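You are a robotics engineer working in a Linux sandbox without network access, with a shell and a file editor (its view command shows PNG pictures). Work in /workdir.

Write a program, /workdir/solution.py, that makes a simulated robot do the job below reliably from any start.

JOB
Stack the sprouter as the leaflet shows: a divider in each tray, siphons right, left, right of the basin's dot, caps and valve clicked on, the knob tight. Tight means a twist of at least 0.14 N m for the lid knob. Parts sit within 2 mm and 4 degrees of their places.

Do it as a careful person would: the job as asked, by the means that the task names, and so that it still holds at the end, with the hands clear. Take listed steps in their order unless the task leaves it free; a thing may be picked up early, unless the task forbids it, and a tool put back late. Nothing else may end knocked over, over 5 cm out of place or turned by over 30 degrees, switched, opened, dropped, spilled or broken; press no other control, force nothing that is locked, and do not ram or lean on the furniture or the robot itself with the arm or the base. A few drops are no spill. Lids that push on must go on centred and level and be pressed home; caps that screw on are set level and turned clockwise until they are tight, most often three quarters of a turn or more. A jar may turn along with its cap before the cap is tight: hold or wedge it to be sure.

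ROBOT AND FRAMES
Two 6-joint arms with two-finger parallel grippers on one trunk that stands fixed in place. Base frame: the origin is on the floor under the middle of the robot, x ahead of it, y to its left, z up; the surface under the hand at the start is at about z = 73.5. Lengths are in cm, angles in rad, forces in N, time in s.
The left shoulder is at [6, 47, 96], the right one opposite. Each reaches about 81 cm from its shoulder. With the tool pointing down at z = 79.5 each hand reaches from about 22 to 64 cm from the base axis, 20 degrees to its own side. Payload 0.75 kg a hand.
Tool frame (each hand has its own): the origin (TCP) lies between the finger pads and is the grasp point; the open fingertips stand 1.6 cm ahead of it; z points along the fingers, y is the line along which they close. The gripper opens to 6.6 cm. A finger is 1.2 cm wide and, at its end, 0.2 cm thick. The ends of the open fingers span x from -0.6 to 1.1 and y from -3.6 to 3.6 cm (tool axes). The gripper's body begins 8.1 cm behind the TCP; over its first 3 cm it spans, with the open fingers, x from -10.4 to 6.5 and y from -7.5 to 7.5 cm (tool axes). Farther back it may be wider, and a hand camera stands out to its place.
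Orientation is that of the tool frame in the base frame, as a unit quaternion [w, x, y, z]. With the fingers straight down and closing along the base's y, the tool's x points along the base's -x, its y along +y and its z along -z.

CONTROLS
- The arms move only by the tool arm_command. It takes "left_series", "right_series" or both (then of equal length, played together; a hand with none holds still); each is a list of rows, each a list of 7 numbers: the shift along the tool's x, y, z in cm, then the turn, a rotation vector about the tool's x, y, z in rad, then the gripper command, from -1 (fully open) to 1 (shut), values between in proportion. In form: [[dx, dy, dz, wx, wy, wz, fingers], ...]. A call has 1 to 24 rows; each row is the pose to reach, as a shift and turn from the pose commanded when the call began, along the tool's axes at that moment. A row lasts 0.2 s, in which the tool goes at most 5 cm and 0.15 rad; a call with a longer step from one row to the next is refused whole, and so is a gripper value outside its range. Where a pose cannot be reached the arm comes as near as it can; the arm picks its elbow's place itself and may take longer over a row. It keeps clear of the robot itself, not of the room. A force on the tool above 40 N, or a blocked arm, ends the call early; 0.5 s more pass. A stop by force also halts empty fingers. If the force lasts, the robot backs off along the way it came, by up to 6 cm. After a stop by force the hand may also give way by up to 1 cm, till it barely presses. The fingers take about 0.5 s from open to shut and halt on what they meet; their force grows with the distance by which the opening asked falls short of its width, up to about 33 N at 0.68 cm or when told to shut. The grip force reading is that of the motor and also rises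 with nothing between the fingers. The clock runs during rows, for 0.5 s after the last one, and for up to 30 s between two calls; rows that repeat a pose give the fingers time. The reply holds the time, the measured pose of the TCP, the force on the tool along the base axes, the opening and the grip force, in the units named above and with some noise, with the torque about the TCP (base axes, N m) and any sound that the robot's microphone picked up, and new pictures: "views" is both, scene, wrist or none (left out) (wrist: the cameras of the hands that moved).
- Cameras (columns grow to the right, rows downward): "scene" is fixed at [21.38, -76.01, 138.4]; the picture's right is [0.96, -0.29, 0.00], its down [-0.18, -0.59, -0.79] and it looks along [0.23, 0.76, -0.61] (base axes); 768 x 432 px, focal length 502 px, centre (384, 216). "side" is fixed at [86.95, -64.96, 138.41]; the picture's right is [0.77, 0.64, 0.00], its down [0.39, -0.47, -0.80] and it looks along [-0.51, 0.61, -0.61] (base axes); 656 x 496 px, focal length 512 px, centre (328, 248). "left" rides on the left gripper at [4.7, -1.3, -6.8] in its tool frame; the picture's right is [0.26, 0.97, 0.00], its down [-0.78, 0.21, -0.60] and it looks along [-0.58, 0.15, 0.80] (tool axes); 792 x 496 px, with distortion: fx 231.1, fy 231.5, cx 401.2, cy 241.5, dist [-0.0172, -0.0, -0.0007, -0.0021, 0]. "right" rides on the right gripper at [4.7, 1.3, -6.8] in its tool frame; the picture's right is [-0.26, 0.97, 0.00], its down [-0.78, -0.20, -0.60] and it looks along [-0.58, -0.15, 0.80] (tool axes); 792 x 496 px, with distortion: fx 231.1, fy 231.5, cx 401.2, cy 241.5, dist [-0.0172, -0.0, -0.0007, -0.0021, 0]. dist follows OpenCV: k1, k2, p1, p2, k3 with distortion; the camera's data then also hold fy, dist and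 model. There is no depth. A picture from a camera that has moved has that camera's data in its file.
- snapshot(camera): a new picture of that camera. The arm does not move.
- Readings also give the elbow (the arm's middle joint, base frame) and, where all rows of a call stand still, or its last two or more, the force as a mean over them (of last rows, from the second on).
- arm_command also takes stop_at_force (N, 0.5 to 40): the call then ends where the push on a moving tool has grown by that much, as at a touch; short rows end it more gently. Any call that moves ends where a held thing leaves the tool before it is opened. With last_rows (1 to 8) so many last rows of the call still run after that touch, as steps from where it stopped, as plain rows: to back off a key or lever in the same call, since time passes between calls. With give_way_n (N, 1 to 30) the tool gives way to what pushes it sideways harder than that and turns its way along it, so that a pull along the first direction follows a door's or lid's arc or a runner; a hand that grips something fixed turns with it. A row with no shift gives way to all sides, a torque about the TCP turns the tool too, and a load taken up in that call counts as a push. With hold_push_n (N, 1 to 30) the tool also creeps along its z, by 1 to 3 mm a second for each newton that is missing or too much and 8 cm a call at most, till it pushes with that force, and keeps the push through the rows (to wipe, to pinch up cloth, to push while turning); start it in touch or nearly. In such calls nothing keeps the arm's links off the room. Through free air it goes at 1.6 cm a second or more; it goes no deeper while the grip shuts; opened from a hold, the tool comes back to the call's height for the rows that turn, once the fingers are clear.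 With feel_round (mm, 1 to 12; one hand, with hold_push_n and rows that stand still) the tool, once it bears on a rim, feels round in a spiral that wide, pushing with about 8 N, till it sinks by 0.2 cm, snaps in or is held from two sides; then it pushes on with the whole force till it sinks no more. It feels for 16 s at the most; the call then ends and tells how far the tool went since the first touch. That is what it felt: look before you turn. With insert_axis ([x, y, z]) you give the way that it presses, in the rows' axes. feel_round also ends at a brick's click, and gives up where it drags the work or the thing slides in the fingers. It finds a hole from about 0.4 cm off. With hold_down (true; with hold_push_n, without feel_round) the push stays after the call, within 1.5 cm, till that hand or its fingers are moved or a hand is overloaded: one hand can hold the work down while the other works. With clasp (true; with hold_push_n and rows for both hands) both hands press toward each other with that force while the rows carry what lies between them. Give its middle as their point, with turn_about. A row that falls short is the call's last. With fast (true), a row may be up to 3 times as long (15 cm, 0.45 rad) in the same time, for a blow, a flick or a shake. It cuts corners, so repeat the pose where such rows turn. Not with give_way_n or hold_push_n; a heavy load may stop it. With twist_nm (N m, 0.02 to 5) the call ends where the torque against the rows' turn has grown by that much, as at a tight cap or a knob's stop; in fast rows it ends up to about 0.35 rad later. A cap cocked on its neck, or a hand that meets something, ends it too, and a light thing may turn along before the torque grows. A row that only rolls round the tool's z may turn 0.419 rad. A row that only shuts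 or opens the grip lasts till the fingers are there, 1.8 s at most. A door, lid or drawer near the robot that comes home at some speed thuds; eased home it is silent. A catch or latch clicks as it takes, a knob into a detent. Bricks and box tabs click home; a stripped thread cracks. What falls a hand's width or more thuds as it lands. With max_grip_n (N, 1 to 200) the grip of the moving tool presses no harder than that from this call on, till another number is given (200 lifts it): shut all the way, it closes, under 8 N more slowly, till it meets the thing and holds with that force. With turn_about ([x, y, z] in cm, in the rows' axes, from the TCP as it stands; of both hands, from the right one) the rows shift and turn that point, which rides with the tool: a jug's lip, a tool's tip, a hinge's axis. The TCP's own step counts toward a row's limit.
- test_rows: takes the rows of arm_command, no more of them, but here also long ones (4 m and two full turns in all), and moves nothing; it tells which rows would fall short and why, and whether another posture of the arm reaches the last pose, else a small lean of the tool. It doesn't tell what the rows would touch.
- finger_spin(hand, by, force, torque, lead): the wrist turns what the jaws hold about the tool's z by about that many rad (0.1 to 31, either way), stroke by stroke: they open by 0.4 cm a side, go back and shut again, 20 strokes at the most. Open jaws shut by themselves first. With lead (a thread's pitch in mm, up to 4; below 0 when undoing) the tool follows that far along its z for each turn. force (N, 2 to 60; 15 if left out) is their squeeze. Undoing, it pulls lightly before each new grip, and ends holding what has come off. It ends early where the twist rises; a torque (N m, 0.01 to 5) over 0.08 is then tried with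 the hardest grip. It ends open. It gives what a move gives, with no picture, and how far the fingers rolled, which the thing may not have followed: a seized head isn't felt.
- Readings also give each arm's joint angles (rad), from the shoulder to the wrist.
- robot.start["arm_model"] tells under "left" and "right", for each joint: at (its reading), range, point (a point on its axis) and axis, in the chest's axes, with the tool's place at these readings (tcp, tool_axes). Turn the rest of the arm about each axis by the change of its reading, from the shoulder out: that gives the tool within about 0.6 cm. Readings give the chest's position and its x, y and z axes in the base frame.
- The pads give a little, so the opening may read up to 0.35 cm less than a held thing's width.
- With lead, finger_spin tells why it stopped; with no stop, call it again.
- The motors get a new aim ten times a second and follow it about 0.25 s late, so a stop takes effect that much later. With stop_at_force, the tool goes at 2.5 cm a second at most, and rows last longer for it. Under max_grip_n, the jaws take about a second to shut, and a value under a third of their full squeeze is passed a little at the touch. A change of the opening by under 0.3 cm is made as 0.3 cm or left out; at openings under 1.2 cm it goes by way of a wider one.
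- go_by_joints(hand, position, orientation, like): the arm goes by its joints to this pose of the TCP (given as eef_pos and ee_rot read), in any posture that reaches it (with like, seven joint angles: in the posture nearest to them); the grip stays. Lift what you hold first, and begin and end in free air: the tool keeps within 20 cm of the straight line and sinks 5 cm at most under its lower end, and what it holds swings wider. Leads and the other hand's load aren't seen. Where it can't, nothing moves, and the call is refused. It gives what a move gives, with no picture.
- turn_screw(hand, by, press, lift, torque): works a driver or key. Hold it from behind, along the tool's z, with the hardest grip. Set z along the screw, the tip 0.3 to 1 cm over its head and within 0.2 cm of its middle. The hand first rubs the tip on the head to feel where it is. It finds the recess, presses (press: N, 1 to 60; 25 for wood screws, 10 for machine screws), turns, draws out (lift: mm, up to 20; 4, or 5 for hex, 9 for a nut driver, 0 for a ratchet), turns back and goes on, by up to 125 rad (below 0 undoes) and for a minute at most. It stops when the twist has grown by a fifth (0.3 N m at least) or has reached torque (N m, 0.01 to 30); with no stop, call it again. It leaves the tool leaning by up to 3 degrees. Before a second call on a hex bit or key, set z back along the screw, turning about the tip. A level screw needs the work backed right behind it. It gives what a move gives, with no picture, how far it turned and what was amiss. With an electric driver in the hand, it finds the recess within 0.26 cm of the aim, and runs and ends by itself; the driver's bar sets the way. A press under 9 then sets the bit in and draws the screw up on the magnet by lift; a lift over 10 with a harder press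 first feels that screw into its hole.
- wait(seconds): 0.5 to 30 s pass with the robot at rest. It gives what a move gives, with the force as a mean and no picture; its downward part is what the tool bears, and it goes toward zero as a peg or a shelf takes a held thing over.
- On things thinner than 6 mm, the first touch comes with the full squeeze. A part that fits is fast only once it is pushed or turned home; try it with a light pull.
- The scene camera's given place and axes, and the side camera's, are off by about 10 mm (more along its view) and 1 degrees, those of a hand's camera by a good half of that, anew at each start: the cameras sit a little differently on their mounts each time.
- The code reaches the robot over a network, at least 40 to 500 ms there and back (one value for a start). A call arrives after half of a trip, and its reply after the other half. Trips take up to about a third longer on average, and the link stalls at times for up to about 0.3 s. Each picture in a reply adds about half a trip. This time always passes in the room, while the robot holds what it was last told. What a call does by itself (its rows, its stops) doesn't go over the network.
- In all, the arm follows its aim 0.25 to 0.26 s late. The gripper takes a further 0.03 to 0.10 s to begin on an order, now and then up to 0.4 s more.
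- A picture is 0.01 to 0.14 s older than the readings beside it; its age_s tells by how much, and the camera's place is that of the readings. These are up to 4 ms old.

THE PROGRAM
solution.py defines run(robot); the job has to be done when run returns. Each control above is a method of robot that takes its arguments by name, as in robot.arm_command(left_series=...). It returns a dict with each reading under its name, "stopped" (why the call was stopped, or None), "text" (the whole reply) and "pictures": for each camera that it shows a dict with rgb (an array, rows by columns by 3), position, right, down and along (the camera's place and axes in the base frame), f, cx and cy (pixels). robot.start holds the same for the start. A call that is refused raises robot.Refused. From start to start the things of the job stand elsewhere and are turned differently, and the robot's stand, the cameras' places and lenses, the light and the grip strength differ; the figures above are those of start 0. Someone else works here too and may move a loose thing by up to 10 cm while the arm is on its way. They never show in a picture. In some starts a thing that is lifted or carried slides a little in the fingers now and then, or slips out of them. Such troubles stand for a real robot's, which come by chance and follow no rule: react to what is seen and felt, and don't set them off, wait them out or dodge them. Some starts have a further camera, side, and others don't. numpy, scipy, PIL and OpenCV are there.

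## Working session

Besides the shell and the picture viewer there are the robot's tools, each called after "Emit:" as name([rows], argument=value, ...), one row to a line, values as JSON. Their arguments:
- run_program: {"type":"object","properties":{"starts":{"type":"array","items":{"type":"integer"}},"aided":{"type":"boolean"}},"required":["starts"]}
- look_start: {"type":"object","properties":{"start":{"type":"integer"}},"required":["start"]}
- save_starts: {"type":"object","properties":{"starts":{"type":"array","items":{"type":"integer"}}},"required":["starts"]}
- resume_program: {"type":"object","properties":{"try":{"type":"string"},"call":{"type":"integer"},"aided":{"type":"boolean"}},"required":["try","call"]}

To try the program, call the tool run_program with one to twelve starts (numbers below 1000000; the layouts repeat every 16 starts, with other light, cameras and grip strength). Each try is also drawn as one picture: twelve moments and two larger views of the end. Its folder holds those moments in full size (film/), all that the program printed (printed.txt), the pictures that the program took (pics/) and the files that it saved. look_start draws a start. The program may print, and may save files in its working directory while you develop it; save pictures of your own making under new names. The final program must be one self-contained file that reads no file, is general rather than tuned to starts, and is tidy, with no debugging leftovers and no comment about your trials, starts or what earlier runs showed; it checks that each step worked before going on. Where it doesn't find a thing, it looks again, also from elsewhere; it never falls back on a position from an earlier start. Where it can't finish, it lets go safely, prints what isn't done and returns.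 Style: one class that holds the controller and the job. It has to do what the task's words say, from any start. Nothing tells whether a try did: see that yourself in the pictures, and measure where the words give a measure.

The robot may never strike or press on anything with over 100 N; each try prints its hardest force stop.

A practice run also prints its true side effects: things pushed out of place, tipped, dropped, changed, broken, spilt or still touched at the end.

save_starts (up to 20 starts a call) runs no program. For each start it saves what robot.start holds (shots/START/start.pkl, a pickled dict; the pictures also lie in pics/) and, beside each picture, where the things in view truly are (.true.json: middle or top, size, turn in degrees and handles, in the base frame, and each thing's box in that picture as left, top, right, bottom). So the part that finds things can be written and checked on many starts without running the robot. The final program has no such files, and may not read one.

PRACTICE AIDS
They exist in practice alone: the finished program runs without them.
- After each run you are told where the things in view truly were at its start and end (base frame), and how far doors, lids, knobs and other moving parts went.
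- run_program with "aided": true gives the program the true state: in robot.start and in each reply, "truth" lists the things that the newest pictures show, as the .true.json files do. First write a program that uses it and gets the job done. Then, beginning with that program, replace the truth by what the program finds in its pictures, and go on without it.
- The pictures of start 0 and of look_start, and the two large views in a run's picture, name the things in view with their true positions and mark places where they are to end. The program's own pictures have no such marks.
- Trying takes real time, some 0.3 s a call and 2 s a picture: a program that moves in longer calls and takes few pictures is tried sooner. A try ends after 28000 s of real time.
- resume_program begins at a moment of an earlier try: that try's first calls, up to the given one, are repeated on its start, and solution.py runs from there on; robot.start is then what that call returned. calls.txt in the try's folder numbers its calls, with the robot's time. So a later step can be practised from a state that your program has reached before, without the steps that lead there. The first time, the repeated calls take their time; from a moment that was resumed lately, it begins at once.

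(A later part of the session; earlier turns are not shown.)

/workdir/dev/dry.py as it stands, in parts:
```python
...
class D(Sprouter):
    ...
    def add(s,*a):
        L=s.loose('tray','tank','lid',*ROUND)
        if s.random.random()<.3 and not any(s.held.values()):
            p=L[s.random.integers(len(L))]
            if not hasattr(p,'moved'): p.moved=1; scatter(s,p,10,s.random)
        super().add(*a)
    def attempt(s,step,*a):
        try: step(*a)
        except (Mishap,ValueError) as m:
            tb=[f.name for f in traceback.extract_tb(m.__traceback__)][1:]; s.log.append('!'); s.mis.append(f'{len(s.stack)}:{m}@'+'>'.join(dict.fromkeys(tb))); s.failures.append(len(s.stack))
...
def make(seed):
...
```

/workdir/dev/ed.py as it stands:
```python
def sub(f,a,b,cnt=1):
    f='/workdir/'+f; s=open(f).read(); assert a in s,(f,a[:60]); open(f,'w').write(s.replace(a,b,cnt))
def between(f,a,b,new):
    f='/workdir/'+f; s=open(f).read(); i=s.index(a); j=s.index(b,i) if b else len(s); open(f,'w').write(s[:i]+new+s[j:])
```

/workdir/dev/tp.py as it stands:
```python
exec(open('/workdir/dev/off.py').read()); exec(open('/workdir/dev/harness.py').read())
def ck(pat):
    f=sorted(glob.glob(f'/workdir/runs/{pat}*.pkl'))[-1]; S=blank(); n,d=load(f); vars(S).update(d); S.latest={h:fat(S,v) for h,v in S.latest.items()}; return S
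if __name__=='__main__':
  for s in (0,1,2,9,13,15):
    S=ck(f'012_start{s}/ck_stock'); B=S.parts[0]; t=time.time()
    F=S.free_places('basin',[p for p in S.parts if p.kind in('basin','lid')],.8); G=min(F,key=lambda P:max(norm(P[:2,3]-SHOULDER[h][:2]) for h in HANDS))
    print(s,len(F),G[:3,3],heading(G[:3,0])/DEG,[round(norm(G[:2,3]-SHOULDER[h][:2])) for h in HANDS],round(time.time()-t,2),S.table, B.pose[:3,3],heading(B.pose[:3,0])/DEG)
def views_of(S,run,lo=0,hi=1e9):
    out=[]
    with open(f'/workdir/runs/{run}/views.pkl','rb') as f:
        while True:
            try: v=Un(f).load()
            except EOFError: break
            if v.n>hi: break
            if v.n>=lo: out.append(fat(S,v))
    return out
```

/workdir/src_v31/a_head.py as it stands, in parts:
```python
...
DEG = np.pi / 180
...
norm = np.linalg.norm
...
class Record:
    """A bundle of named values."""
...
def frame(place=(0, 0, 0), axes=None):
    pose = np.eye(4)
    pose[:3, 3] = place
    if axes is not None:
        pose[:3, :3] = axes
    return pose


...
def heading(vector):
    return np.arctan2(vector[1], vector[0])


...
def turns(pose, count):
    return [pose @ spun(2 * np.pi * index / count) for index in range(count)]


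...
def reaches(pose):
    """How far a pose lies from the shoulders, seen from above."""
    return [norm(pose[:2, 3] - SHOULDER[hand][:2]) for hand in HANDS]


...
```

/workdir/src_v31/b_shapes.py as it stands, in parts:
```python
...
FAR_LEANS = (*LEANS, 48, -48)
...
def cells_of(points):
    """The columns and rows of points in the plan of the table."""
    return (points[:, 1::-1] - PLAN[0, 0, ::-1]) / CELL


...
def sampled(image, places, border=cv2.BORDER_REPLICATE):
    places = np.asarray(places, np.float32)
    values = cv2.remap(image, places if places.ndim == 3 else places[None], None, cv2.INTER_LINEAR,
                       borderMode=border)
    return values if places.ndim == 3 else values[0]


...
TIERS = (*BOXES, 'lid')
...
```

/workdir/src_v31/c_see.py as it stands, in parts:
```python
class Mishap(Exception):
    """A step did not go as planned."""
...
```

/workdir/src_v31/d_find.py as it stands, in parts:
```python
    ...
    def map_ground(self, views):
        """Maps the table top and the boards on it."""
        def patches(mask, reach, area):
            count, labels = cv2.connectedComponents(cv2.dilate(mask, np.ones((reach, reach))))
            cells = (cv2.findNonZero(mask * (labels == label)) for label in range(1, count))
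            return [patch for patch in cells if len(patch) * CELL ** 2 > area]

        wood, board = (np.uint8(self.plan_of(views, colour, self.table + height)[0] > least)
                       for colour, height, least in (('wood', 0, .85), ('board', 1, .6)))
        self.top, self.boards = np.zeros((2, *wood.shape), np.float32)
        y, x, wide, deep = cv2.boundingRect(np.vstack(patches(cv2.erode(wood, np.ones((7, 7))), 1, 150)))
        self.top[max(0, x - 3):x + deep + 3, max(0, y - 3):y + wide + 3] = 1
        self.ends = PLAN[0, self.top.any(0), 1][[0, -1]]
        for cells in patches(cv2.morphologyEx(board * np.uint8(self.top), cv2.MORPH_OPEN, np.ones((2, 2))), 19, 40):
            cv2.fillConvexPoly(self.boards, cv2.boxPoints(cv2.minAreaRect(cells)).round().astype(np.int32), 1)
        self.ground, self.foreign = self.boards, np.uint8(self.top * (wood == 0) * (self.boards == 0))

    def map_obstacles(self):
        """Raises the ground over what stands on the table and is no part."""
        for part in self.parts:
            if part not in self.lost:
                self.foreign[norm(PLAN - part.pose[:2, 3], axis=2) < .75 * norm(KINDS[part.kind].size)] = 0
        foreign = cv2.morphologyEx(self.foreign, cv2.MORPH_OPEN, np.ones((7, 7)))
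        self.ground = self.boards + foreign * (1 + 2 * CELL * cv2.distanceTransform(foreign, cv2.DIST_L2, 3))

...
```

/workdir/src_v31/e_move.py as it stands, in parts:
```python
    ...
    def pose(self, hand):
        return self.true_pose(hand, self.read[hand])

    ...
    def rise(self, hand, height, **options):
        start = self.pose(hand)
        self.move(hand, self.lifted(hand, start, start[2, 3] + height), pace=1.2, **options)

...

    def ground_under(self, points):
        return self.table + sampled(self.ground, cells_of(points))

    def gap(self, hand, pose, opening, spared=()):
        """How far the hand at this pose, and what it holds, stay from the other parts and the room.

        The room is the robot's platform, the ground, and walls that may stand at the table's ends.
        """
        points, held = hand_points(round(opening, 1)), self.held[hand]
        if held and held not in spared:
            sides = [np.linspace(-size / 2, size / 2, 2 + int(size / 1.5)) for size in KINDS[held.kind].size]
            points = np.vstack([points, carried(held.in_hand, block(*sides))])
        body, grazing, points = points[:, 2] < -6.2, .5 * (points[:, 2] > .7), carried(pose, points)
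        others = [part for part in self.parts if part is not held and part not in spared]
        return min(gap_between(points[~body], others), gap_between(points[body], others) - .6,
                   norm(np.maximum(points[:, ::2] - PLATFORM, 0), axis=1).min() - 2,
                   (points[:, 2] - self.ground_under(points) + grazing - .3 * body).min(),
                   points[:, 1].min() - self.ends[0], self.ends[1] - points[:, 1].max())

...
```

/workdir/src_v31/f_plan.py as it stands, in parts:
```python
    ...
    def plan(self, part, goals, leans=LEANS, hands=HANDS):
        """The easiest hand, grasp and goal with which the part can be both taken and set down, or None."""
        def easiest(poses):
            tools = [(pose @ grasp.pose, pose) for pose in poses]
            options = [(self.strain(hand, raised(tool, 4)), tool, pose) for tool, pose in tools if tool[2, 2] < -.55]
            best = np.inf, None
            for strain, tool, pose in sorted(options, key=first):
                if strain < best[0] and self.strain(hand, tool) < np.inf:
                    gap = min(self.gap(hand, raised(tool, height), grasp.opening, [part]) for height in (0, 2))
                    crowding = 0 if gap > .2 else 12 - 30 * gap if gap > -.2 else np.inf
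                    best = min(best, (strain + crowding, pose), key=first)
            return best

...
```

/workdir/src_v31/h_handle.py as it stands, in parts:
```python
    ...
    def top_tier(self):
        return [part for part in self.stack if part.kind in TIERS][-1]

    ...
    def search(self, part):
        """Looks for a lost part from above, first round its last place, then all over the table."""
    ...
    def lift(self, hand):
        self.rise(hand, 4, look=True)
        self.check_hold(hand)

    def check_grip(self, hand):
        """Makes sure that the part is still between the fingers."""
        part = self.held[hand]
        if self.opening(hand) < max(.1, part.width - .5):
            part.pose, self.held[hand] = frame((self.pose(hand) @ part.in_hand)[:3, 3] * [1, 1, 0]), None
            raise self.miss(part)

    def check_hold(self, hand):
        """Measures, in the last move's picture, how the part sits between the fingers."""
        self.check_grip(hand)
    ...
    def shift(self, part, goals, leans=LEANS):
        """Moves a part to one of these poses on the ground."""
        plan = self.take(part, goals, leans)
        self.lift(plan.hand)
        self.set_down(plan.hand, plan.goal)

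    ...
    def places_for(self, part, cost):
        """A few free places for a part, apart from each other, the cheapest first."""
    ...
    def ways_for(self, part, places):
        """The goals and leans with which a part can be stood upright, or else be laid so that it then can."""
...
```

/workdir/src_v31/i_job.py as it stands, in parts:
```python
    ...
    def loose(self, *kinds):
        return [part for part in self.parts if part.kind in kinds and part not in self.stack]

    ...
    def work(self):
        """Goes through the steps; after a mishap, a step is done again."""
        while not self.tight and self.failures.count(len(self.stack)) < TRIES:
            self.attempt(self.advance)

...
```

```bash
cd /workdir; export OMP_NUM_THREADS=1 OPENBLAS_NUM_THREADS=1; cat > /tmp/c.py <<'E'
exec(open('/workdir/dev/ed.py').read())
sub('src/d_find.py',"""        for cells in patches(cv2.morphologyEx(board * np.uint8(self.top), cv2.MORPH_OPEN, np.ones((2, 2))), 19, 40):
""","""        board = cv2.dilate(cv2.erode(board * np.uint8(self.top), np.ones((2, 2))), np.ones((2, 2)), anchor=(0, 0))
        for cells in patches(board, 19, 40):
""")
sub('src/e_move.py','''    def ground_under(self, points):
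        return self.table + sampled(self.ground, cells_of(points))
''','''    def ground_under(self, points, cells=1):
        """The highest ground in a square of so many cells round each point."""
        return self.table + sampled(cv2.dilate(self.ground, np.ones((cells, cells))), cells_of(points))
''')
sub('src/e_move.py',"self.ground_under(points) + grazing","self.ground_under(points, 3) + grazing")
sub('src/h_handle.py','''        self.rise(hand, 4, look=True)
        self.check_hold(hand)
''','''        part = self.held[hand]
        gripped = part.in_hand
        self.rise(hand, 4, look=True)
        self.check_hold(hand)
        if part.kind in TIERS and part.in_hand[2, 3] - gripped[2, 3] > 1:
            raise Mishap(f'the {part.kind} has slid too far in the fingers')
''')
E
python3 /tmp/c.py; cat > /tmp/a.py <<'E'
__name__='x'
exec(open('/workdir/dev/tp.py').read())
for run in ('032_start102','029_start70','029_start86','027_start54'):
    S=ck(run+'/ck_stock'); V=views_of(S,run,0,41); b0=S.boards.copy(); t=time.time(); S.map_ground(V); S.map_obstacles()
    part,=S.loose('valve'); ways=S.ways_for(part,S.places_for(part,lambda p:norm(p[:2,3]-part.pose[:2,3])))
    print(run,np.argwhere(b0>0).mean(0),np.argwhere(S.boards>0).mean(0),part.pose[:3,3],part.pose[:3,2])
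    for way in ways:
        p=S.plan(part,*way); print('   ',p and (round(p.cost,1),p.grasp.opening,(p.start@p.grasp.pose)[:3,2],(p.start@p.grasp.pose)[:3,1]))
E
python3 /tmp/a.py
```

```text
032_start102 [ 88.96 168.39] [ 87.96 167.39] [ 34.69 -32.06  74.59] [0.12 0.99 0.01]
    (np.float64(7.2), 3.8, array([-0.08, -0.7 , -0.71]), array([-0.99,  0.12, -0.  ]))
    (np.float64(4.0), 4.6, array([ 0.  ,  0.01, -1.  ]), array([0.12, 0.99, 0.01]))
029_start70 [ 88.75 167.69] [ 87.75 166.69] [ 34.66 -32.03  74.42] [-0.14 -0.99 -0.04]
    None
    (np.float64(4.0), 4.6, array([ 0.01,  0.04, -1.  ]), array([0.14, 0.99, 0.04]))
029_start86 [ 88.74 169.04] [ 87.74 168.04] [ 34.67 -32.04  74.49] [0.14 0.99 0.05]
    None
    (np.float64(4.0), 4.6, array([ 0.01,  0.05, -1.  ]), array([0.14, 0.99, 0.05]))
027_start54 [ 88.7  169.01] [ 87.7  168.01] [ 34.66 -31.98  74.41] [0.14 0.99 0.03]
    None
    (np.float64(4.0), 4.6, array([ 0.  ,  0.03, -1.  ]), array([0.14, 0.99, 0.03]))
```

```bash
cd /workdir; export OMP_NUM_THREADS=1 OPENBLAS_NUM_THREADS=1; sed -i 's/0 if gap > .2 else 12 - 30 \* gap/0 if gap > .2 else 20 - 30 * gap/' src/f_plan.py; grep -n "crowding = 0" src/f_plan.py; (timeout 560 python3 dev/dry.py 2000 2170 2 > /tmp/d0.txt 2>&1 &  timeout 560 python3 dev/dry.py 2001 2170 2 > /tmp/d1.txt 2>&1; wait); cat /tmp/d0.txt /tmp/d1.txt | awk '{print $3}' | sort | uniq -c; grep -h FAIL /tmp/d?.txt | cut -c1-600; grep -h "{" /tmp/d?.txt | grep -v "not yet at" | cut -c1-220 | head
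```

```text
153:                    crowding = 0 if gap > .2 else 20 - 30 * gap if gap > -.2 else np.inf
    170 OK
2152 029_start70 OK 307 7 24 {'1:the cap cannot be taken as it seems to lie@advance>add>lay_out>set_aside>shift>take': 2} 
2017 027_start34 OK 325 18 32 {'12:the lid cannot be taken as it seems to lie@advance>add>take': 10} 
```

```bash
cd /workdir; export OMP_NUM_THREADS=1 OPENBLAS_NUM_THREADS=1; cat > /tmp/a.py <<'E'
import sys; sys.argv=sys.argv[:1]
exec(open('/workdir/dev/dry.py').read())
for seed,n in ((2017,12),(2152,1)):
    S,name=make(seed)
    while not S.failures.count(n): S.attempt(S.advance)
    print(seed,S.mis,' '.join(S.log))
    for p in S.parts:
        if p not in S.stack or p.kind=='basin': print('  ',p.kind,p.pose[:3,3],p.pose[:3,2],round(heading(p.pose[:3,0])/DEG),np.round(reaches(p.pose)))
    print(S.ends); S.log=[]; S.work(); print(' '.join(S.log))
E
python3 /tmp/a.py
```

```text
2017 ['12:the lid cannot be taken as it seems to lie@advance>add>take'] bal12 car0 car41 car41 var45 var45 trl0 car1 dir1 trl0 car0 dir2 trl6 car0 dir3 tal0 var0 !
   basin [37.6  -3.6  75.44] [0. 0. 1.] -90 [60. 54.]
   lid [63.2  -7.6  75.09] [-0.    0.12  0.99] -21 [79. 69.]
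   knob [ 36.8  -40.4   75.84] [0. 0. 1.] 0 [93. 31.]
[-69.6  67.6]
! ! ! ! ! ! ! ! ! lir44 lir0 knr0 knr0 knr0
2152 ['1:the cap cannot be taken as it seems to lie@advance>add>lay_out>set_aside>shift>take'] bal12 !
   basin [37.6 -3.6 75.6] [0. 0. 1.] -90 [60. 54.]
   tank [62.4 54.  75.9] [0.   0.18 0.98] -169 [ 57. 116.]
   tray [43.28 25.15 76.36] [-0.   -0.01  1.  ] -92 [43. 81.]
   tray [58.4 32.4 76.4] [-0. -0.  1.] 149 [54. 95.]
   tray [43.02 42.49 76.38] [-0.01 -0.    1.  ] -56 [37. 97.]
   lid [ 60.07 -20.44  76.33] [ 0.02 -0.01  1.  ] 42 [86. 60.]
   divider [ 58.12 -35.82  75.81] [0.   0.01 1.  ] 89 [98. 53.]
   divider [ 58.16 -42.96  75.6 ] [-0.   -0.01  1.  ] 89 [104.  52.]
   divider [ 58.11 -39.37  75.81] [0.01 0.07 1.  ] 89 [101.  53.]
   cap [ 52.  -22.   75.4] [-1.    0.06  0.  ] 0 [83. 52.]
   cap [ 47.26 -32.2   75.45] [-0.02 -0.01  1.  ] 0 [89. 44.]
   cap [ 52.  -24.4  75.4] [-0.69 -0.73  0.  ] 0 [85. 51.]
   valve [ 34.4 -28.4  74.6] [-0.19 -0.98  0.  ] 0 [81. 34.]
   knob [ 42.4 -31.6  76. ] [0. 0. 1.] 0 [87. 40.]
[-70.   67.2]
lir11 ! car0 car45 car0 car45 var41 trl0 car0 dir1 trl0 car1 dir4 trl0 car0 dir1 tal11 var0 lir0 knr0 knr0 knr0
```

```bash
cd /workdir; export OMP_NUM_THREADS=1 OPENBLAS_NUM_THREADS=1; cat > /tmp/a.py <<'E'
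import sys; sys.argv=sys.argv[:1]
exec(open('/workdir/dev/dry.py').read())
S,name=make(2017)
while not S.failures.count(12): S.attempt(S.advance)
part,=S.loose('lid'); p=S.plan(part,[part.pose],FAR_LEANS); print(p and (p.cost,p.hand,(p.start@p.grasp.pose)[:3,2]))
places=S.places_for(part,lambda pose:max(reaches(pose))); print([q[:2,3] for q in places])
poses=[q for pl in places for q in turns(pl,4)]
p=S.plan(part,poses,FAR_LEANS); print(p and (p.cost,p.hand,p.goal[:3,3]))
goals=turns(S.top_tier().pose@frame((0,0,3.45)),4)
print([(q[:2,3].round().tolist(),(lambda p:p and round(p.cost,2))(S.plan(Record(kind='lid',pose=q),goals)),bool(S.plan(part,[q],FAR_LEANS))) for q in poses[:16]])
E
python3 /tmp/a.py
```

```text
(np.float64(7.1590968014461325), 'right', array([ 0.58,  0.39, -0.72]))
[array([36.8, 10. ]), array([51.2, -0.4]), array([41.6, 10. ]), array([51.2,  3.6]), array([55.2,  0.4]), array([51.2, -4.4]), array([39.2, 13.2]), array([46.4,  9.2]), array([50.4,  7.6]), array([55.2, -3.6])]
(np.float64(7.048141615345466), 'right', array([55.2 , -3.6 , 75.09]))
[([37.0, 10.0], np.float64(0.68), False), ([37.0, 10.0], np.float64(0.68), False), ([37.0, 10.0], np.float64(0.68), False), ([37.0, 10.0], np.float64(0.68), False), ([51.0, -0.0], np.float64(3.5), False), ([51.0, -0.0], np.float64(3.5), False), ([51.0, -0.0], np.float64(3.5), False), ([51.0, -0.0], np.float64(3.5), False), ([42.0, 10.0], np.float64(0.68), False), ([42.0, 10.0], np.float64(0.68), False), ([42.0, 10.0], np.float64(0.68), False), ([42.0, 10.0], np.float64(0.68), False), ([51.0, 4.0], np.float64(1.5), False), ([51.0, 4.0], np.float64(1.5), False), ([51.0, 4.0], np.float64(1.5), False), ([51.0, 4.0], np.float64(1.5), False)]
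```

```bash
cd /workdir; export OMP_NUM_THREADS=1 OPENBLAS_NUM_THREADS=1; cat > /tmp/c.py <<'E'
exec(open('/workdir/dev/ed.py').read())
between('src/h_handle.py',"        poses = [plan.start for plan in sorted(plans",None,"""        ranked = [plan.start for plan in sorted(plans, key=lambda plan: plan.cost) if plan.cost < limit]
        for poses in (ranked[:8], ranked[8:]):
            if self.plan(part, poses, FAR_LEANS):
                self.shift(part, poses, FAR_LEANS)
                return
""")
E
python3 /tmp/c.py; tail -14 src/h_handle.py; python3 dev/dry.py 2017,2152,1066; dev/build.sh; awk 'length>120' solution.py | wc -l; python3 - <<'E'
import ast,re
s=open('/workdir/solution.py').read(); t=ast.parse(s)
names=set()
for n in ast.walk(t):
    if isinstance(n,(ast.FunctionDef,ast.ClassDef)): names.add(n.name)
for n in t.body:
    if isinstance(n,ast.Assign):
        for x in n.targets:
            if isinstance(x,ast.Name): names.add(x.id)
    if isinstance(n,(ast.Import,ast.ImportFrom)):
        for a in n.names: names.add((a.asname or a.name).split('.')[0])
print([n for n in names if len(re.findall(r'\b'+n+r'\b',s))<2])
for f in ast.walk(t):
    if isinstance(f,ast.FunctionDef):
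        st={x.id for x in ast.walk(f) if isinstance(x,ast.Name) and isinstance(x.ctx,ast.Store)}|{a.arg for a in f.args.args}
        ld={x.id for x in ast.walk(f) if isinstance(x,ast.Name) and isinstance(x.ctx,ast.Load)}
        if st-ld-{'_','self'}: print(f.name,st-ld-{'_'})
print([a for a in set(re.findall(r'self\.(\w+)',s)) if len(re.findall(r'\.'+a+r'\b',s))<2 and not re.search('def '+a,s)])
print(re.findall(r'.*(?:truth|open\(|pickle|TODO|debug|start \d).*',s))
E
```

```text
            if other is not part and distance(other) < 4 and self.plan(other, [other.pose], leans):
                self.set_aside(other, np.array([kept.pose[:2, 3] for kept in [part, *self.stack[:1]]]))
                return

    def relay(self, part, goals, limit):
        """Sets a part down between the arms, if it can be brought from there to the goals at a cost under limit."""
        places = self.places_for(part, lambda pose: max(reaches(pose)))
        poses = [pose for place in places for pose in turns(place, 2 if part.kind == 'divider' else 4)]
        plans = filter(None, (self.plan(Record(kind=part.kind, pose=pose), goals) for pose in poses))
        ranked = [plan.start for plan in sorted(plans, key=lambda plan: plan.cost) if plan.cost < limit]
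        for poses in (ranked[:8], ranked[8:]):
            if self.plan(part, poses, FAR_LEANS):
                self.shift(part, poses, FAR_LEANS)
                return
2017 027_start34 OK 295 8 22  
2152 029_start70 OK 307 7 24 {'1:the cap cannot be taken as it seems to lie@advance>add>lay_out>set_aside>shift>take': 2} 
1066 028_start62 OK 318 10 26 {'3:no clear way@advance>add>lay_out>set_aside>shift>take>locate>look>travel': 3} 
1788 solution.py
0
['run']
[]
[]
```

```bash
cd /workdir; rm -rf src_v33; cp -r src src_v33; cp solution.py /workdir/fin/solution_v33.txt; ls runs | sed 's/.*start//' | sort -n | uniq | tail -5
```

```text
95
96
97
102
107
```

Emit:
run_program(starts=[214,201,203,206,207,208,209,210,211,212,213,215], aided=false)

```text
start 214: the program ran to its end; ended at 1327 s after 560 calls; force stops 0; side effects: none; picture: runs/033_start214/film.png
truly, at the start (base frame, cm): sprouter basin middle [50.7, -0.7, 75.5], turned -105.0 degrees; seed tray middle [42.2, 22.6, 76.3], turned -91.0 degrees; tray divider middle [58.0, -38.2, 75.6], turned -90.0 degrees; seed tray middle [41.7, 39.9, 76.3], turned -55.0 degrees; tray divider middle [58.0, -41.7, 75.6], turned -90.0 degrees; seed tray middle [57.2, 22.4, 76.3], turned -91.0 degrees; tray divider middle [58.0, -45.2, 75.6], turned -90.0 degrees; water tank middle [61.9, 43.6, 76.7], turned 90.0 degrees; sprouter lid middle [59.7, -22.7, 76.1], turned -137.0 degrees; siphon cap middle [47.0, -24.7, 75.5], turned -90.0 degrees; siphon cap middle [44.0, -28.5, 75.3], turned 99.0 degrees; siphon cap middle [47.0, -34.7, 75.5], turned -90.0 degrees; drip valve middle [34.4, -31.5, 74.5], turned 173.0 degrees; lid knob middle [41.5, -33.9, 75.9], turned 83.0 degrees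; sprouter parts board middle [51.5, -34.7, 74.4], turned -90.0 degrees
truly, at the end (base frame, cm): sprouter basin middle [37.3, -3.3, 75.5], turned -92.0 degrees; seed tray middle [37.3, -3.2, 78.8], turned -92.0 degrees; tray divider middle [37.4, -3.2, 78.7], turned -92.0 degrees; seed tray middle [37.4, -3.2, 85.0], turned -93.0 degrees; tray divider middle [37.4, -3.2, 81.8], turned -92.0 degrees; seed tray middle [37.4, -3.2, 81.9], turned 88.0 degrees; tray divider middle [37.4, -3.2, 84.9], turned -93.0 degrees; water tank middle [37.3, -3.2, 88.6], turned -3.0 degrees; sprouter lid middle [37.3, -3.2, 92.0], turned -4.0 degrees; siphon cap middle [37.2, -6.0, 78.6], turned -89.0 degrees; siphon cap middle [37.5, -0.4, 81.7], turned 104.0 degrees; siphon cap middle [37.2, -6.0, 84.8], turned -34.0 degrees; drip valve middle [37.3, -3.2, 88.3], turned -80.0 degrees; lid knob middle [37.3, -3.2, 94.1], turned 52.0 degrees; sprouter parts board middle [51.5, -34.7, 74.4], turned -90.0 degrees; sprouter parts board middle [49.8, 29.8, 74.0], turned -91.0 degrees
Mishap: the valve is not where it was
Mishap: the tray does not sit in its place

start 201: the program ran to its end; ended at 1239 s after 582 calls; force stops 0; side effects: none; picture: runs/033_start201/film.png
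truly, at the start (base frame, cm): sprouter basin middle [48.7, 5.0, 75.5], turned -72.0 degrees; seed tray middle [36.5, 25.8, 76.3], turned -95.0 degrees; tray divider middle [53.5, -31.3, 75.6], turned -76.0 degrees; seed tray middle [34.7, 43.7, 76.3], turned 179.0 degrees; tray divider middle [54.3, -34.7, 75.6], turned -76.0 degrees; seed tray middle [51.5, 24.6, 76.3], turned -95.0 degrees; tray divider middle [55.2, -38.1, 75.6], turned -76.0 degrees; water tank middle [56.3, 47.2, 76.6], turned 22.0 degrees; sprouter lid middle [48.8, -13.0, 75.9], turned 41.0 degrees; siphon cap middle [37.7, -20.5, 75.3], turned 6.0 degrees; siphon cap middle [33.7, -23.5, 75.3], turned 35.0 degrees; siphon cap middle [40.8, -32.1, 75.3], turned 53.0 degrees; drip valve middle [26.6, -21.3, 74.5], turned -162.0 degrees; lid knob middle [32.4, -30.1, 75.9], turned 77.0 degrees; sprouter parts board middle [46.4, -29.5, 74.4], turned -76.0 degrees; sprouter parts board middle [44.6, 32.5, 74.0], turned -95.0 degrees
truly, at the end (base frame, cm): sprouter basin middle [33.0, -1.3, 75.5], turned -88.0 degrees; seed tray middle [33.0, -1.3, 78.8], turned -88.0 degrees; tray divider middle [33.0, -1.3, 78.7], turned 92.0 degrees; seed tray middle [32.9, -1.3, 85.0], turned -88.0 degrees; tray divider middle [32.9, -1.3, 81.8], turned 92.0 degrees; seed tray middle [32.9, -1.3, 81.9], turned 92.0 degrees; tray divider middle [33.0, -1.3, 84.9], turned 92.0 degrees; water tank middle [32.9, -1.3, 88.6], turned -89.0 degrees; sprouter lid middle [32.9, -1.2, 92.0], turned -89.0 degrees; siphon cap middle [33.1, -4.1, 78.6], turned 58.0 degrees; siphon cap middle [33.0, -4.1, 84.8], turned -23.0 degrees; siphon cap middle [32.8, 1.5, 81.7], turned -53.0 degrees; drip valve middle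 [32.9, -1.3, 88.3], turned 78.0 degrees; lid knob middle [32.9, -1.2, 94.1], turned -159.0 degrees; sprouter parts board middle [44.6, 32.5, 74.0], turned -95.0 degrees; sprouter parts board middle [46.4, -29.5, 74.4], turned -76.0 degrees

start 203: the program ran to its end; ended at 1264 s after 581 calls; force stops 0; side effects: none; picture: runs/033_start203/film.png
truly, at the start (base frame, cm): sprouter basin middle [45.1, 12.7, 75.5], turned -108.0 degrees; seed tray middle [38.8, 34.9, 76.3], turned -98.0 degrees; tray divider middle [50.8, -17.5, 75.6], turned -95.0 degrees; seed tray middle [41.9, 52.6, 76.3], turned 69.0 degrees; tray divider middle [50.5, -21.0, 75.6], turned -95.0 degrees; seed tray middle [53.7, 32.9, 76.3], turned -98.0 degrees; tray divider middle [50.2, -24.5, 75.6], turned -95.0 degrees; water tank middle [60.2, 52.6, 76.8], turned -7.0 degrees; sprouter lid middle [55.2, -6.8, 76.1], turned -100.0 degrees; siphon cap middle [41.1, -3.0, 75.5], turned -95.0 degrees; siphon cap middle [40.6, -8.0, 75.5], turned -95.0 degrees; siphon cap middle [40.2, -13.0, 75.5], turned -95.0 degrees; drip valve middle [35.7, -0.6, 75.5], turned -18.0 degrees; lid knob middle [30.7, -13.0, 75.9], turned 127.0 degrees; sprouter parts board middle [44.7, -13.4, 74.4], turned -95.0 degrees; sprouter parts board middle [47.3, 41.1, 74.0], turned -98.0 degrees
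truly, at the end (base frame, cm): sprouter basin middle [33.3, 9.1, 75.5], turned -82.0 degrees; seed tray middle [33.3, 9.0, 78.8], turned -82.0 degrees; tray divider middle [33.3, 9.1, 78.7], turned -82.0 degrees; seed tray middle [33.3, 9.0, 85.0], turned -83.0 degrees; tray divider middle [33.3, 9.0, 81.8], turned -83.0 degrees; seed tray middle [33.3, 9.0, 81.9], turned 97.0 degrees; tray divider middle [33.3, 9.0, 84.9], turned -83.0 degrees; water tank middle [33.3, 9.0, 88.6], turned -83.0 degrees; sprouter lid middle [33.3, 9.0, 92.0], turned -83.0 degrees; siphon cap middle [33.6, 6.3, 78.6], turned -89.0 degrees; siphon cap middle [32.9, 11.8, 81.7], turned -88.0 degrees; siphon cap middle [33.7, 6.2, 84.8], turned -180.0 degrees; drip valve middle [33.3, 9.0, 88.3], turned -64.0 degrees; lid knob middle [33.3, 9.0, 94.1], turned 133.0 degrees; sprouter parts board middle [47.3, 41.1, 74.0], turned -98.0 degrees; napkin middle [63.1, -44.4, 75.7], its own corners [[73.9, -44.6, 74.1], [64.1, -40.8, 73.5], [52.1, -41.8, 73.6], [61.0, -50.2, 73.6]], 16% lying open

start 206: the program ran to its end; ended at 1457 s after 584 calls; force stops 0; side effects: none; picture: runs/033_start206/film.png
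truly, at the start (base frame, cm): sprouter basin middle [47.8, 4.5, 75.5], turned -82.0 degrees; seed tray middle [38.8, 28.8, 76.3], turned -86.0 degrees; tray divider middle [51.7, -30.7, 75.6], turned -100.0 degrees; seed tray middle [33.5, 50.9, 76.1], turned -174.0 degrees; tray divider middle [51.1, -34.1, 75.6], turned -100.0 degrees; seed tray middle [53.7, 29.8, 76.3], turned -86.0 degrees; tray divider middle [50.6, -37.6, 75.6], turned -100.0 degrees; water tank middle [46.9, 51.7, 76.6], turned -178.0 degrees; sprouter lid middle [53.9, -17.5, 76.1], turned 81.0 degrees; siphon cap middle [43.1, -15.5, 75.5], turned -100.0 degrees; siphon cap middle [42.4, -23.4, 75.3], turned -62.0 degrees; siphon cap middle [41.0, -27.8, 75.3], turned -8.0 degrees; drip valve middle [38.0, -23.1, 75.5], turned 97.0 degrees; lid knob middle [35.4, -32.6, 75.9], turned 151.0 degrees; sprouter parts board middle [45.9, -26.1, 74.4], turned -100.0 degrees; sprouter parts board middle [45.8, 36.6, 74.0], turned -86.0 degrees
truly, at the end (base frame, cm): sprouter basin middle [31.8, -2.2, 75.5], turned -90.0 degrees; seed tray middle [31.9, -2.1, 78.8], turned -90.0 degrees; tray divider middle [31.9, -2.1, 78.7], turned -90.0 degrees; seed tray middle [31.9, -2.1, 85.0], turned -91.0 degrees; tray divider middle [31.9, -2.1, 81.8], turned -91.0 degrees; seed tray middle [31.9, -2.1, 81.9], turned 90.0 degrees; tray divider middle [31.9, -2.1, 84.9], turned -91.0 degrees; water tank middle [31.9, -2.1, 88.6], turned -91.0 degrees; sprouter lid middle [31.9, -2.1, 92.0], turned 178.0 degrees; siphon cap middle [31.9, -4.9, 78.6], turned -41.0 degrees; siphon cap middle [31.9, -4.9, 84.8], turned 178.0 degrees; siphon cap middle [31.9, 0.7, 81.7], turned -123.0 degrees;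 drip valve middle [31.9, -2.1, 88.3], turned 36.0 degrees; lid knob middle [31.9, -2.1, 94.1], turned 119.0 degrees; sprouter parts board middle [45.8, 36.6, 74.0], turned -86.0 degrees; sprouter parts board middle [45.9, -26.1, 74.4], turned -100.0 degrees

start 207: the program ran to its end; ended at 1306 s after 572 calls; force stops 0; side effects: none; picture: runs/033_start207/film.png
truly, at the start (base frame, cm): sprouter basin middle [48.5, 3.3, 75.5], turned -98.0 degrees; seed tray middle [37.6, 28.7, 76.3], turned -97.0 degrees; tray divider middle [51.8, -28.8, 75.6], turned -100.0 degrees; seed tray middle [42.8, 47.7, 76.3], turned -88.0 degrees; tray divider middle [51.2, -32.3, 75.6], turned -100.0 degrees; seed tray middle [52.5, 27.0, 76.3], turned -97.0 degrees; tray divider middle [50.6, -35.7, 75.6], turned -100.0 degrees; water tank middle [63.6, 42.3, 76.6], turned 145.0 degrees; sprouter lid middle [57.1, -19.9, 76.1], turned -81.0 degrees; siphon cap middle [43.9, -11.6, 75.3], turned 142.0 degrees; siphon cap middle [40.4, -20.0, 75.3], turned -22.0 degrees; siphon cap middle [41.6, -23.4, 75.5], turned -100.0 degrees; drip valve middle [30.3, -13.8, 74.9], turned 166.0 degrees; lid knob middle [30.0, -22.9, 74.9], turned 0.0 degrees; sprouter parts board middle [45.9, 35.1, 74.0], turned -97.0 degrees; sprouter parts board middle [46.0, -24.2, 74.4], turned -100.0 degrees
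truly, at the end (base frame, cm): sprouter basin middle [33.0, -0.7, 75.5], turned -89.0 degrees; seed tray middle [33.0, -0.6, 78.8], turned -89.0 degrees; tray divider middle [33.0, -0.6, 78.7], turned 91.0 degrees; seed tray middle [33.1, -0.5, 85.0], turned -89.0 degrees; tray divider middle [33.1, -0.6, 81.8], turned 91.0 degrees; seed tray middle [33.1, -0.6, 81.9], turned 91.0 degrees; tray divider middle [33.1, -0.6, 84.9], turned 91.0 degrees; water tank middle [33.1, -0.5, 88.6], turned 91.0 degrees; sprouter lid middle [33.2, -0.5, 92.0], turned -179.0 degrees; siphon cap middle [33.0, 2.2, 81.7], turned 121.0 degrees; siphon cap middle [33.1, -3.4, 78.6], turned 152.0 degrees; siphon cap middle [33.2, -3.3, 84.8], turned -128.0 degrees; drip valve middle [33.1, -0.5, 88.3], turned -103.0 degrees; lid knob middle [33.2, -0.5, 94.1], turned 124.0 degrees; sprouter parts board middle [45.9, 35.1, 74.0], turned -97.0 degrees; sprouter parts board middle [46.0, -24.2, 74.4], turned -100.0 degrees

start 208: the program ran to its end; ended at 1393 s after 584 calls; force stops 0; side effects: none; picture: runs/033_start208/film.png
truly, at the start (base frame, cm): sprouter basin middle [49.9, 3.4, 75.5], turned -93.0 degrees; seed tray middle [35.9, 29.8, 76.3], turned -94.0 degrees; tray divider middle [51.9, -33.9, 75.6], turned -94.0 degrees; seed tray middle [35.9, 51.3, 76.2], turned 57.0 degrees; tray divider middle [51.7, -37.3, 75.6], turned -94.0 degrees; seed tray middle [50.8, 28.7, 76.3], turned -94.0 degrees; tray divider middle [51.4, -40.8, 75.6], turned -94.0 degrees; water tank middle [52.0, 43.2, 76.8], turned -94.0 degrees; sprouter lid middle [34.9, 0.1, 75.1], turned 86.0 degrees; siphon cap middle [39.6, -21.3, 75.3], turned 9.0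 degrees; siphon cap middle [41.6, -24.6, 75.5], turned -94.0 degrees; siphon cap middle [41.2, -29.6, 75.5], turned -94.0 degrees; drip valve middle [29.5, -20.7, 74.5], turned 15.0 degrees; lid knob middle [35.3, -27.6, 75.9], turned 51.0 degrees; sprouter parts board middle [43.9, 36.5, 74.0], turned -94.0 degrees; sprouter parts board middle [45.7, -29.9, 74.4], turned -94.0 degrees
truly, at the end (base frame, cm): sprouter basin middle [33.1, -2.2, 75.5], turned -89.0 degrees; seed tray middle [33.1, -2.2, 78.8], turned -90.0 degrees; tray divider middle [33.1, -2.1, 78.7], turned 90.0 degrees; seed tray middle [33.1, -2.2, 85.0], turned -91.0 degrees; tray divider middle [33.0, -2.2, 81.8], turned 90.0 degrees; seed tray middle [33.1, -2.2, 81.9], turned 90.0 degrees; tray divider middle [33.1, -2.2, 84.9], turned 89.0 degrees; water tank middle [33.1, -2.2, 88.6], turned 179.0 degrees; sprouter lid middle [33.1, -2.2, 92.0], turned -2.0 degrees; siphon cap middle [33.1, -5.0, 78.6], turned 87.0 degrees; siphon cap middle [33.1, 0.6, 81.7], turned 27.0 degrees; siphon cap middle [33.0, -5.0, 84.8], turned -124.0 degrees; drip valve middle [33.1, -2.2, 88.3], turned 107.0 degrees; lid knob middle [33.1, -2.2, 94.1], turned 170.0 degrees; sprouter parts board middle [43.9, 36.5, 74.0], turned -94.0 degrees; sprouter parts board middle [45.7, -29.9, 74.4], turned -94.0 degrees
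Mishap: the basin is not where it was

start 209: the program ran to its end; ended at 1010 s after 486 calls; force stops 0; side effects: none; picture: runs/033_start209/film.png
truly, at the start (base frame, cm): sprouter basin middle [49.1, 14.9, 75.5], turned -78.0 degrees; seed tray middle [40.3, 35.4, 76.3], turned -86.0 degrees; tray divider middle [50.6, -20.5, 75.6], turned -92.0 degrees; seed tray middle [38.4, 51.4, 76.3], turned 87.0 degrees; tray divider middle [50.5, -24.0, 75.6], turned -92.0 degrees; seed tray middle [55.2, 36.5, 76.3], turned -86.0 degrees; tray divider middle [50.4, -27.5, 75.6], turned -92.0 degrees; water tank middle [56.2, 58.8, 76.6], turned 123.0 degrees; sprouter lid middle [49.7, -9.7, 76.1], turned -72.0 degrees; siphon cap middle [40.0, -6.7, 75.5], turned -92.0 degrees; siphon cap middle [39.8, -11.7, 75.5], turned -92.0 degrees; siphon cap middle [39.7, -16.7, 75.5], turned -92.0 degrees; drip valve middle [32.1, -11.7, 75.5], turned 146.0 degrees; lid knob middle [34.2, -17.0, 75.9], turned -3.0 degrees; sprouter parts board middle [47.2, 43.2, 74.0], turned -86.0 degrees; sprouter parts board middle [44.2, -16.9, 74.4], turned -92.0 degrees
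truly, at the end (base frame, cm): sprouter basin middle [32.4, 4.4, 75.5], turned -89.0 degrees; seed tray middle [32.4, 4.4, 78.8], turned -89.0 degrees; tray divider middle [32.5, 4.5, 78.7], turned -89.0 degrees; seed tray middle [32.5, 4.5, 85.0], turned -89.0 degrees; tray divider middle [32.5, 4.4, 81.8], turned -89.0 degrees; seed tray middle [32.4, 4.5, 81.9], turned 91.0 degrees; tray divider middle [32.5, 4.5, 84.9], turned -89.0 degrees; water tank middle [32.5, 4.5, 88.6], turned 90.0 degrees; sprouter lid middle [32.5, 4.5, 92.0], turned -90.0 degrees; siphon cap middle [32.5, 1.6, 78.6], turned -62.0 degrees; siphon cap middle [32.4, 7.3, 81.7], turned -92.0 degrees; siphon cap middle [32.5, 1.7, 84.8], turned -151.0 degrees; drip valve middle [32.5, 4.5, 88.3], turned -95.0 degrees; lid knob middle [32.5, 4.5, 94.1], turned -123.0 degrees; sprouter parts board middle [47.2, 43.2, 74.0], turned -86.0 degrees; sprouter parts board middle [44.2, -16.9, 74.4], turned -92.0 degrees

start 210: the program ran to its end; ended at 1167 s after 540 calls; force stops 0; side effects: none; picture: runs/033_start210/film.png
truly, at the start (base frame, cm): sprouter basin middle [51.8, -0.3, 75.5], turned -100.0 degrees; seed tray middle [42.7, 23.2, 76.3], turned -87.0 degrees; tray divider middle [56.0, -36.4, 75.6], turned -91.0 degrees; seed tray middle [38.4, 45.6, 76.1], turned 48.0 degrees; tray divider middle [56.0, -39.9, 75.6], turned -91.0 degrees; seed tray middle [57.6, 24.1, 76.3], turned -87.0 degrees; tray divider middle [55.9, -43.4, 75.6], turned -91.0 degrees; water tank middle [56.8, 38.6, 76.8], turned -87.0 degrees; sprouter lid middle [56.1, -16.1, 75.8], turned 179.0 degrees; siphon cap middle [45.2, -22.8, 75.5], turned -91.0 degrees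; siphon cap middle [45.2, -27.8, 75.5], turned -91.0 degrees; siphon cap middle [45.1, -32.8, 75.5], turned -91.0 degrees; drip valve middle [31.1, -29.3, 74.5], turned -159.0 degrees; lid knob middle [35.3, -39.8, 75.9], turned 40.0 degrees; sprouter parts board middle [49.6, -32.8, 74.4], turned -91.0 degrees
truly, at the end (base frame, cm): sprouter basin middle [37.8, -3.4, 75.5], turned -91.0 degrees; seed tray middle [37.8, -3.4, 81.9], turned 88.0 degrees; tray divider middle [37.9, -3.3, 78.7], turned -92.0 degrees; seed tray middle [37.8, -3.4, 85.0], turned -93.0 degrees; tray divider middle [37.9, -3.4, 81.8], turned 88.0 degrees; seed tray middle [37.8, -3.4, 78.8], turned -92.0 degrees; tray divider middle [37.8, -3.3, 84.9], turned 87.0 degrees; water tank middle [37.8, -3.4, 88.6], turned 87.0 degrees; sprouter lid middle [37.8, -3.4, 92.0], turned 176.0 degrees; siphon cap middle [37.7, -6.2, 78.6], turned -62.0 degrees; siphon cap middle [37.9, -0.6, 81.7], turned 117.0 degrees; siphon cap middle [37.7, -6.2, 84.8], turned -65.0 degrees; drip valve middle [37.8, -3.3, 88.3], turned 121.0 degrees; lid knob middle [37.8, -3.4, 94.1], turned -143.0 degrees; sprouter parts board middle [49.6, -32.8, 74.4], turned -91.0 degrees; sprouter parts board middle [49.7, 30.9, 74.0], turned -87.0 degrees
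Mishap: the tray is not where it was

start 211: the program ran to its end; ended at 1177 s after 537 calls; force stops 0; side effects: none; picture: runs/033_start211/film.png
truly, at the start (base frame, cm): sprouter basin middle [48.7, -5.6, 75.5], turned -106.0 degrees; seed tray middle [41.6, 18.9, 76.3], turned -81.0 degrees; tray divider middle [53.4, -36.9, 75.6], turned -85.0 degrees; seed tray middle [38.9, 34.7, 76.3], turned 93.0 degrees; tray divider middle [53.7, -40.4, 75.6], turned -85.0 degrees; seed tray middle [56.4, 21.2, 76.3], turned -81.0 degrees; tray divider middle [54.0, -43.9, 75.6], turned -85.0 degrees; water tank middle [54.7, 43.5, 76.6], turned -113.0 degrees; sprouter lid middle [57.9, -28.3, 76.1], turned -83.0 degrees; siphon cap middle [41.2, -24.4, 75.5], turned -85.0 degrees; siphon cap middle [41.7, -29.4, 75.5], turned -85.0 degrees; siphon cap middle [39.5, -33.9, 75.3], turned -139.0 degrees; drip valve middle [31.2, -29.8, 75.5], turned -154.0 degrees; lid knob middle [35.9, -42.6, 75.9], turned -66.0 degrees; sprouter parts board middle [46.6, -34.0, 74.4], turned -85.0 degrees; sprouter parts board middle [47.9, 27.3, 74.0], turned -81.0 degrees
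truly, at the end (base frame, cm): sprouter basin middle [33.6, -2.2, 75.5], turned -93.0 degrees; seed tray middle [33.6, -2.2, 78.8], turned -93.0 degrees; tray divider middle [33.6, -2.1, 78.7], turned 87.0 degrees; seed tray middle [33.6, -2.1, 85.0], turned -93.0 degrees; tray divider middle [33.6, -2.1, 81.8], turned 87.0 degrees; seed tray middle [33.6, -2.1, 81.9], turned 87.0 degrees; tray divider middle [33.6, -2.1, 84.9], turned 87.0 degrees; water tank middle [33.5, -2.1, 88.6], turned 86.0 degrees; sprouter lid middle [33.5, -2.1, 92.0], turned 176.0 degrees; siphon cap middle [33.4, -4.9, 78.6], turned -89.0 degrees; siphon cap middle [33.4, -4.9, 84.8], turned -57.0 degrees; siphon cap middle [33.7, 0.7, 81.7], turned -126.0 degrees; drip valve middle [33.5, -2.1, 88.3], turned -172.0 degrees; lid knob middle [33.5, -2.1, 94.1], turned 141.0 degrees; sprouter parts board middle [46.6, -34.0, 74.4], turned -85.0 degrees; sprouter parts board middle [47.9, 27.3, 74.0], turned -81.0 degrees

start 212: the program ran to its end; ended at 1253 s after 546 calls; force stops 0; side effects: none; picture: runs/033_start212/film.png
truly, at the start (base frame, cm): sprouter basin middle [46.1, 2.2, 75.5], turned -79.0 degrees; seed tray middle [40.3, 25.3, 76.3], turned -86.0 degrees; tray divider middle [52.0, -30.5, 75.6], turned -94.0 degrees; seed tray middle [34.9, 47.2, 76.1], turned 5.0 degrees; tray divider middle [51.8, -33.9, 75.6], turned -94.0 degrees; seed tray middle [55.2, 26.3, 76.3], turned -86.0 degrees; tray divider middle [51.5, -37.4, 75.6], turned -94.0 degrees; water tank middle [55.3, 44.5, 76.8], turned 30.0 degrees; sprouter lid middle [50.4, -21.3, 76.1], turned -178.0 degrees; siphon cap middle [42.1, -16.2, 75.5], turned -94.0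 degrees; siphon cap middle [41.7, -21.2, 75.5], turned -94.0 degrees; siphon cap middle [41.3, -26.1, 75.5], turned -94.0 degrees; drip valve middle [37.7, -13.2, 75.5], turned -173.0 degrees; lid knob middle [37.0, -25.6, 75.9], turned 166.0 degrees; sprouter parts board middle [45.8, -26.5, 74.4], turned -94.0 degrees; sprouter parts board middle [47.3, 33.1, 74.0], turned -86.0 degrees
truly, at the end (base frame, cm): sprouter basin middle [33.3, -1.5, 75.5], turned -87.0 degrees; seed tray middle [33.3, -1.5, 78.8], turned -87.0 degrees; tray divider middle [33.4, -1.5, 78.7], turned 93.0 degrees; seed tray middle [33.4, -1.4, 85.0], turned -88.0 degrees; tray divider middle [33.4, -1.5, 81.8], turned 92.0 degrees; seed tray middle [33.3, -1.5, 81.9], turned 92.0 degrees; tray divider middle [33.4, -1.5, 84.9], turned 92.0 degrees; water tank middle [33.3, -1.4, 88.6], turned -88.0 degrees; sprouter lid middle [33.3, -1.4, 92.0], turned -179.0 degrees; siphon cap middle [33.4, -4.3, 78.6], turned -134.0 degrees; siphon cap middle [33.2, 1.3, 81.7], turned 56.0 degrees; siphon cap middle [33.5, -4.2, 84.8], turned -125.0 degrees; drip valve middle [33.3, -1.4, 88.3], turned -14.0 degrees; lid knob middle [33.3, -1.4, 94.1], turned -5.0 degrees; sprouter parts board middle [47.3, 33.1, 74.0], turned -86.0 degrees; sprouter parts board middle [45.8, -26.5, 74.4], turned -94.0 degrees
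Mishap: the knob is not where it was

start 213: the program ran to its end; ended at 1244 s after 543 calls; force stops 0; side effects: none; picture: runs/033_start213/film.png
truly, at the start (base frame, cm): sprouter basin middle [47.7, -7.5, 75.5], turned -89.0 degrees; seed tray middle [36.9, 19.9, 76.3], turned -94.0 degrees; tray divider middle [52.6, -40.0, 75.6], turned -87.0 degrees; seed tray middle [36.5, 42.9, 76.1], turned -17.0 degrees; tray divider middle [52.8, -43.5, 75.6], turned -87.0 degrees; seed tray middle [51.9, 18.8, 76.3], turned -94.0 degrees; tray divider middle [53.0, -47.0, 75.6], turned -87.0 degrees; water tank middle [56.8, 38.6, 76.8], turned -77.0 degrees; sprouter lid middle [51.9, -23.4, 76.1], turned -148.0 degrees; siphon cap middle [37.0, -26.2, 75.3], turned -145.0 degrees; siphon cap middle [40.1, -30.9, 75.3], turned 11.0 degrees; siphon cap middle [41.5, -37.0, 75.5], turned -87.0 degrees; drip valve middle [35.1, -29.8, 75.9], turned -87.0 degrees; lid knob middle [34.0, -43.8, 75.9], turned 47.0 degrees; sprouter parts board middle [46.0, -36.8, 74.4], turned -87.0 degrees; sprouter parts board middle [45.0, 26.6, 74.0], turned -94.0 degrees
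truly, at the end (base frame, cm): sprouter basin middle [33.0, -2.0, 75.5], turned -92.0 degrees; seed tray middle [33.1, -1.9, 78.8], turned -92.0 degrees; tray divider middle [33.1, -1.9, 78.7], turned -92.0 degrees; seed tray middle [33.1, -1.9, 85.0], turned -93.0 degrees; tray divider middle [33.2, -1.9, 81.8], turned -93.0 degrees; seed tray middle [33.1, -1.9, 81.9], turned 87.0 degrees; tray divider middle [33.2, -1.9, 84.9], turned -93.0 degrees; water tank middle [33.2, -1.8, 88.6], turned -93.0 degrees; sprouter lid middle [33.2, -1.8, 92.0], turned -94.0 degrees; siphon cap middle [33.0, -4.6, 84.8], turned 2.0 degrees; siphon cap middle [33.0, -4.7, 78.6], turned 99.0 degrees; siphon cap middle [33.2, 0.9, 81.7], turned -58.0 degrees; drip valve middle [33.2, -1.8, 88.3], turned -60.0 degrees; lid knob middle [33.2, -1.8, 94.1], turned 74.0 degrees; sprouter parts board middle [46.0, -36.8, 74.4], turned -87.0 degrees; sprouter parts board middle [45.0, 26.6, 74.0], turned -94.0 degrees

start 215: the program ran to its end; ended at 1439 s after 546 calls; force stops 0; side effects: none; picture: runs/033_start215/film.png
truly, at the start (base frame, cm): sprouter basin middle [47.4, -1.1, 75.5], turned -90.0 degrees; seed tray middle [37.7, 24.5, 76.3], turned -94.0 degrees; tray divider middle [52.5, -35.5, 75.6], turned -90.0 degrees; seed tray middle [35.7, 47.3, 76.1], turned 156.0 degrees; tray divider middle [52.5, -39.0, 75.6], turned -90.0 degrees; seed tray middle [52.6, 23.5, 76.3], turned -94.0 degrees; tray divider middle [52.5, -42.5, 75.6], turned -90.0 degrees; water tank middle [56.2, 45.1, 76.7], turned 142.0 degrees; sprouter lid middle [55.5, -17.1, 76.0], turned 135.0 degrees; siphon cap middle [41.5, -22.0, 75.5], turned -90.0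 degrees; siphon cap middle [41.5, -27.0, 75.5], turned -90.0 degrees; siphon cap middle [42.0, -35.2, 75.3], turned 13.0 degrees; drip valve middle [32.7, -22.1, 75.5], turned -138.0 degrees; lid knob middle [32.9, -34.2, 75.9], turned -81.0 degrees; sprouter parts board middle [45.7, 31.2, 74.0], turned -94.0 degrees; sprouter parts board middle [46.0, -32.0, 74.4], turned -90.0 degrees
truly, at the end (base frame, cm): sprouter basin middle [33.0, -2.3, 75.5], turned -92.0 degrees; seed tray middle [33.0, -2.3, 78.8], turned -92.0 degrees; tray divider middle [33.0, -2.2, 78.7], turned -92.0 degrees; seed tray middle [33.1, -2.2, 85.0], turned -93.0 degrees; tray divider middle [33.1, -2.2, 81.8], turned -93.0 degrees; seed tray middle [33.0, -2.2, 81.9], turned 87.0 degrees; tray divider middle [33.1, -2.2, 84.9], turned -93.0 degrees; water tank middle [33.1, -2.2, 88.6], turned -3.0 degrees; sprouter lid middle [33.1, -2.2, 92.0], turned 177.0 degrees; siphon cap middle [32.9, -5.1, 78.6], turned -2.0 degrees; siphon cap middle [33.2, 0.6, 81.7], turned -123.0 degrees; siphon cap middle [32.9, -5.0, 84.8], turned 53.0 degrees; drip valve middle [33.1, -2.2, 88.3], turned 75.0 degrees; lid knob middle [33.1, -2.2, 94.1], turned -114.0 degrees; sprouter parts board middle [45.7, 31.2, 74.0], turned -94.0 degrees; sprouter parts board middle [46.0, -32.0, 74.4], turned -90.0 degrees
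```

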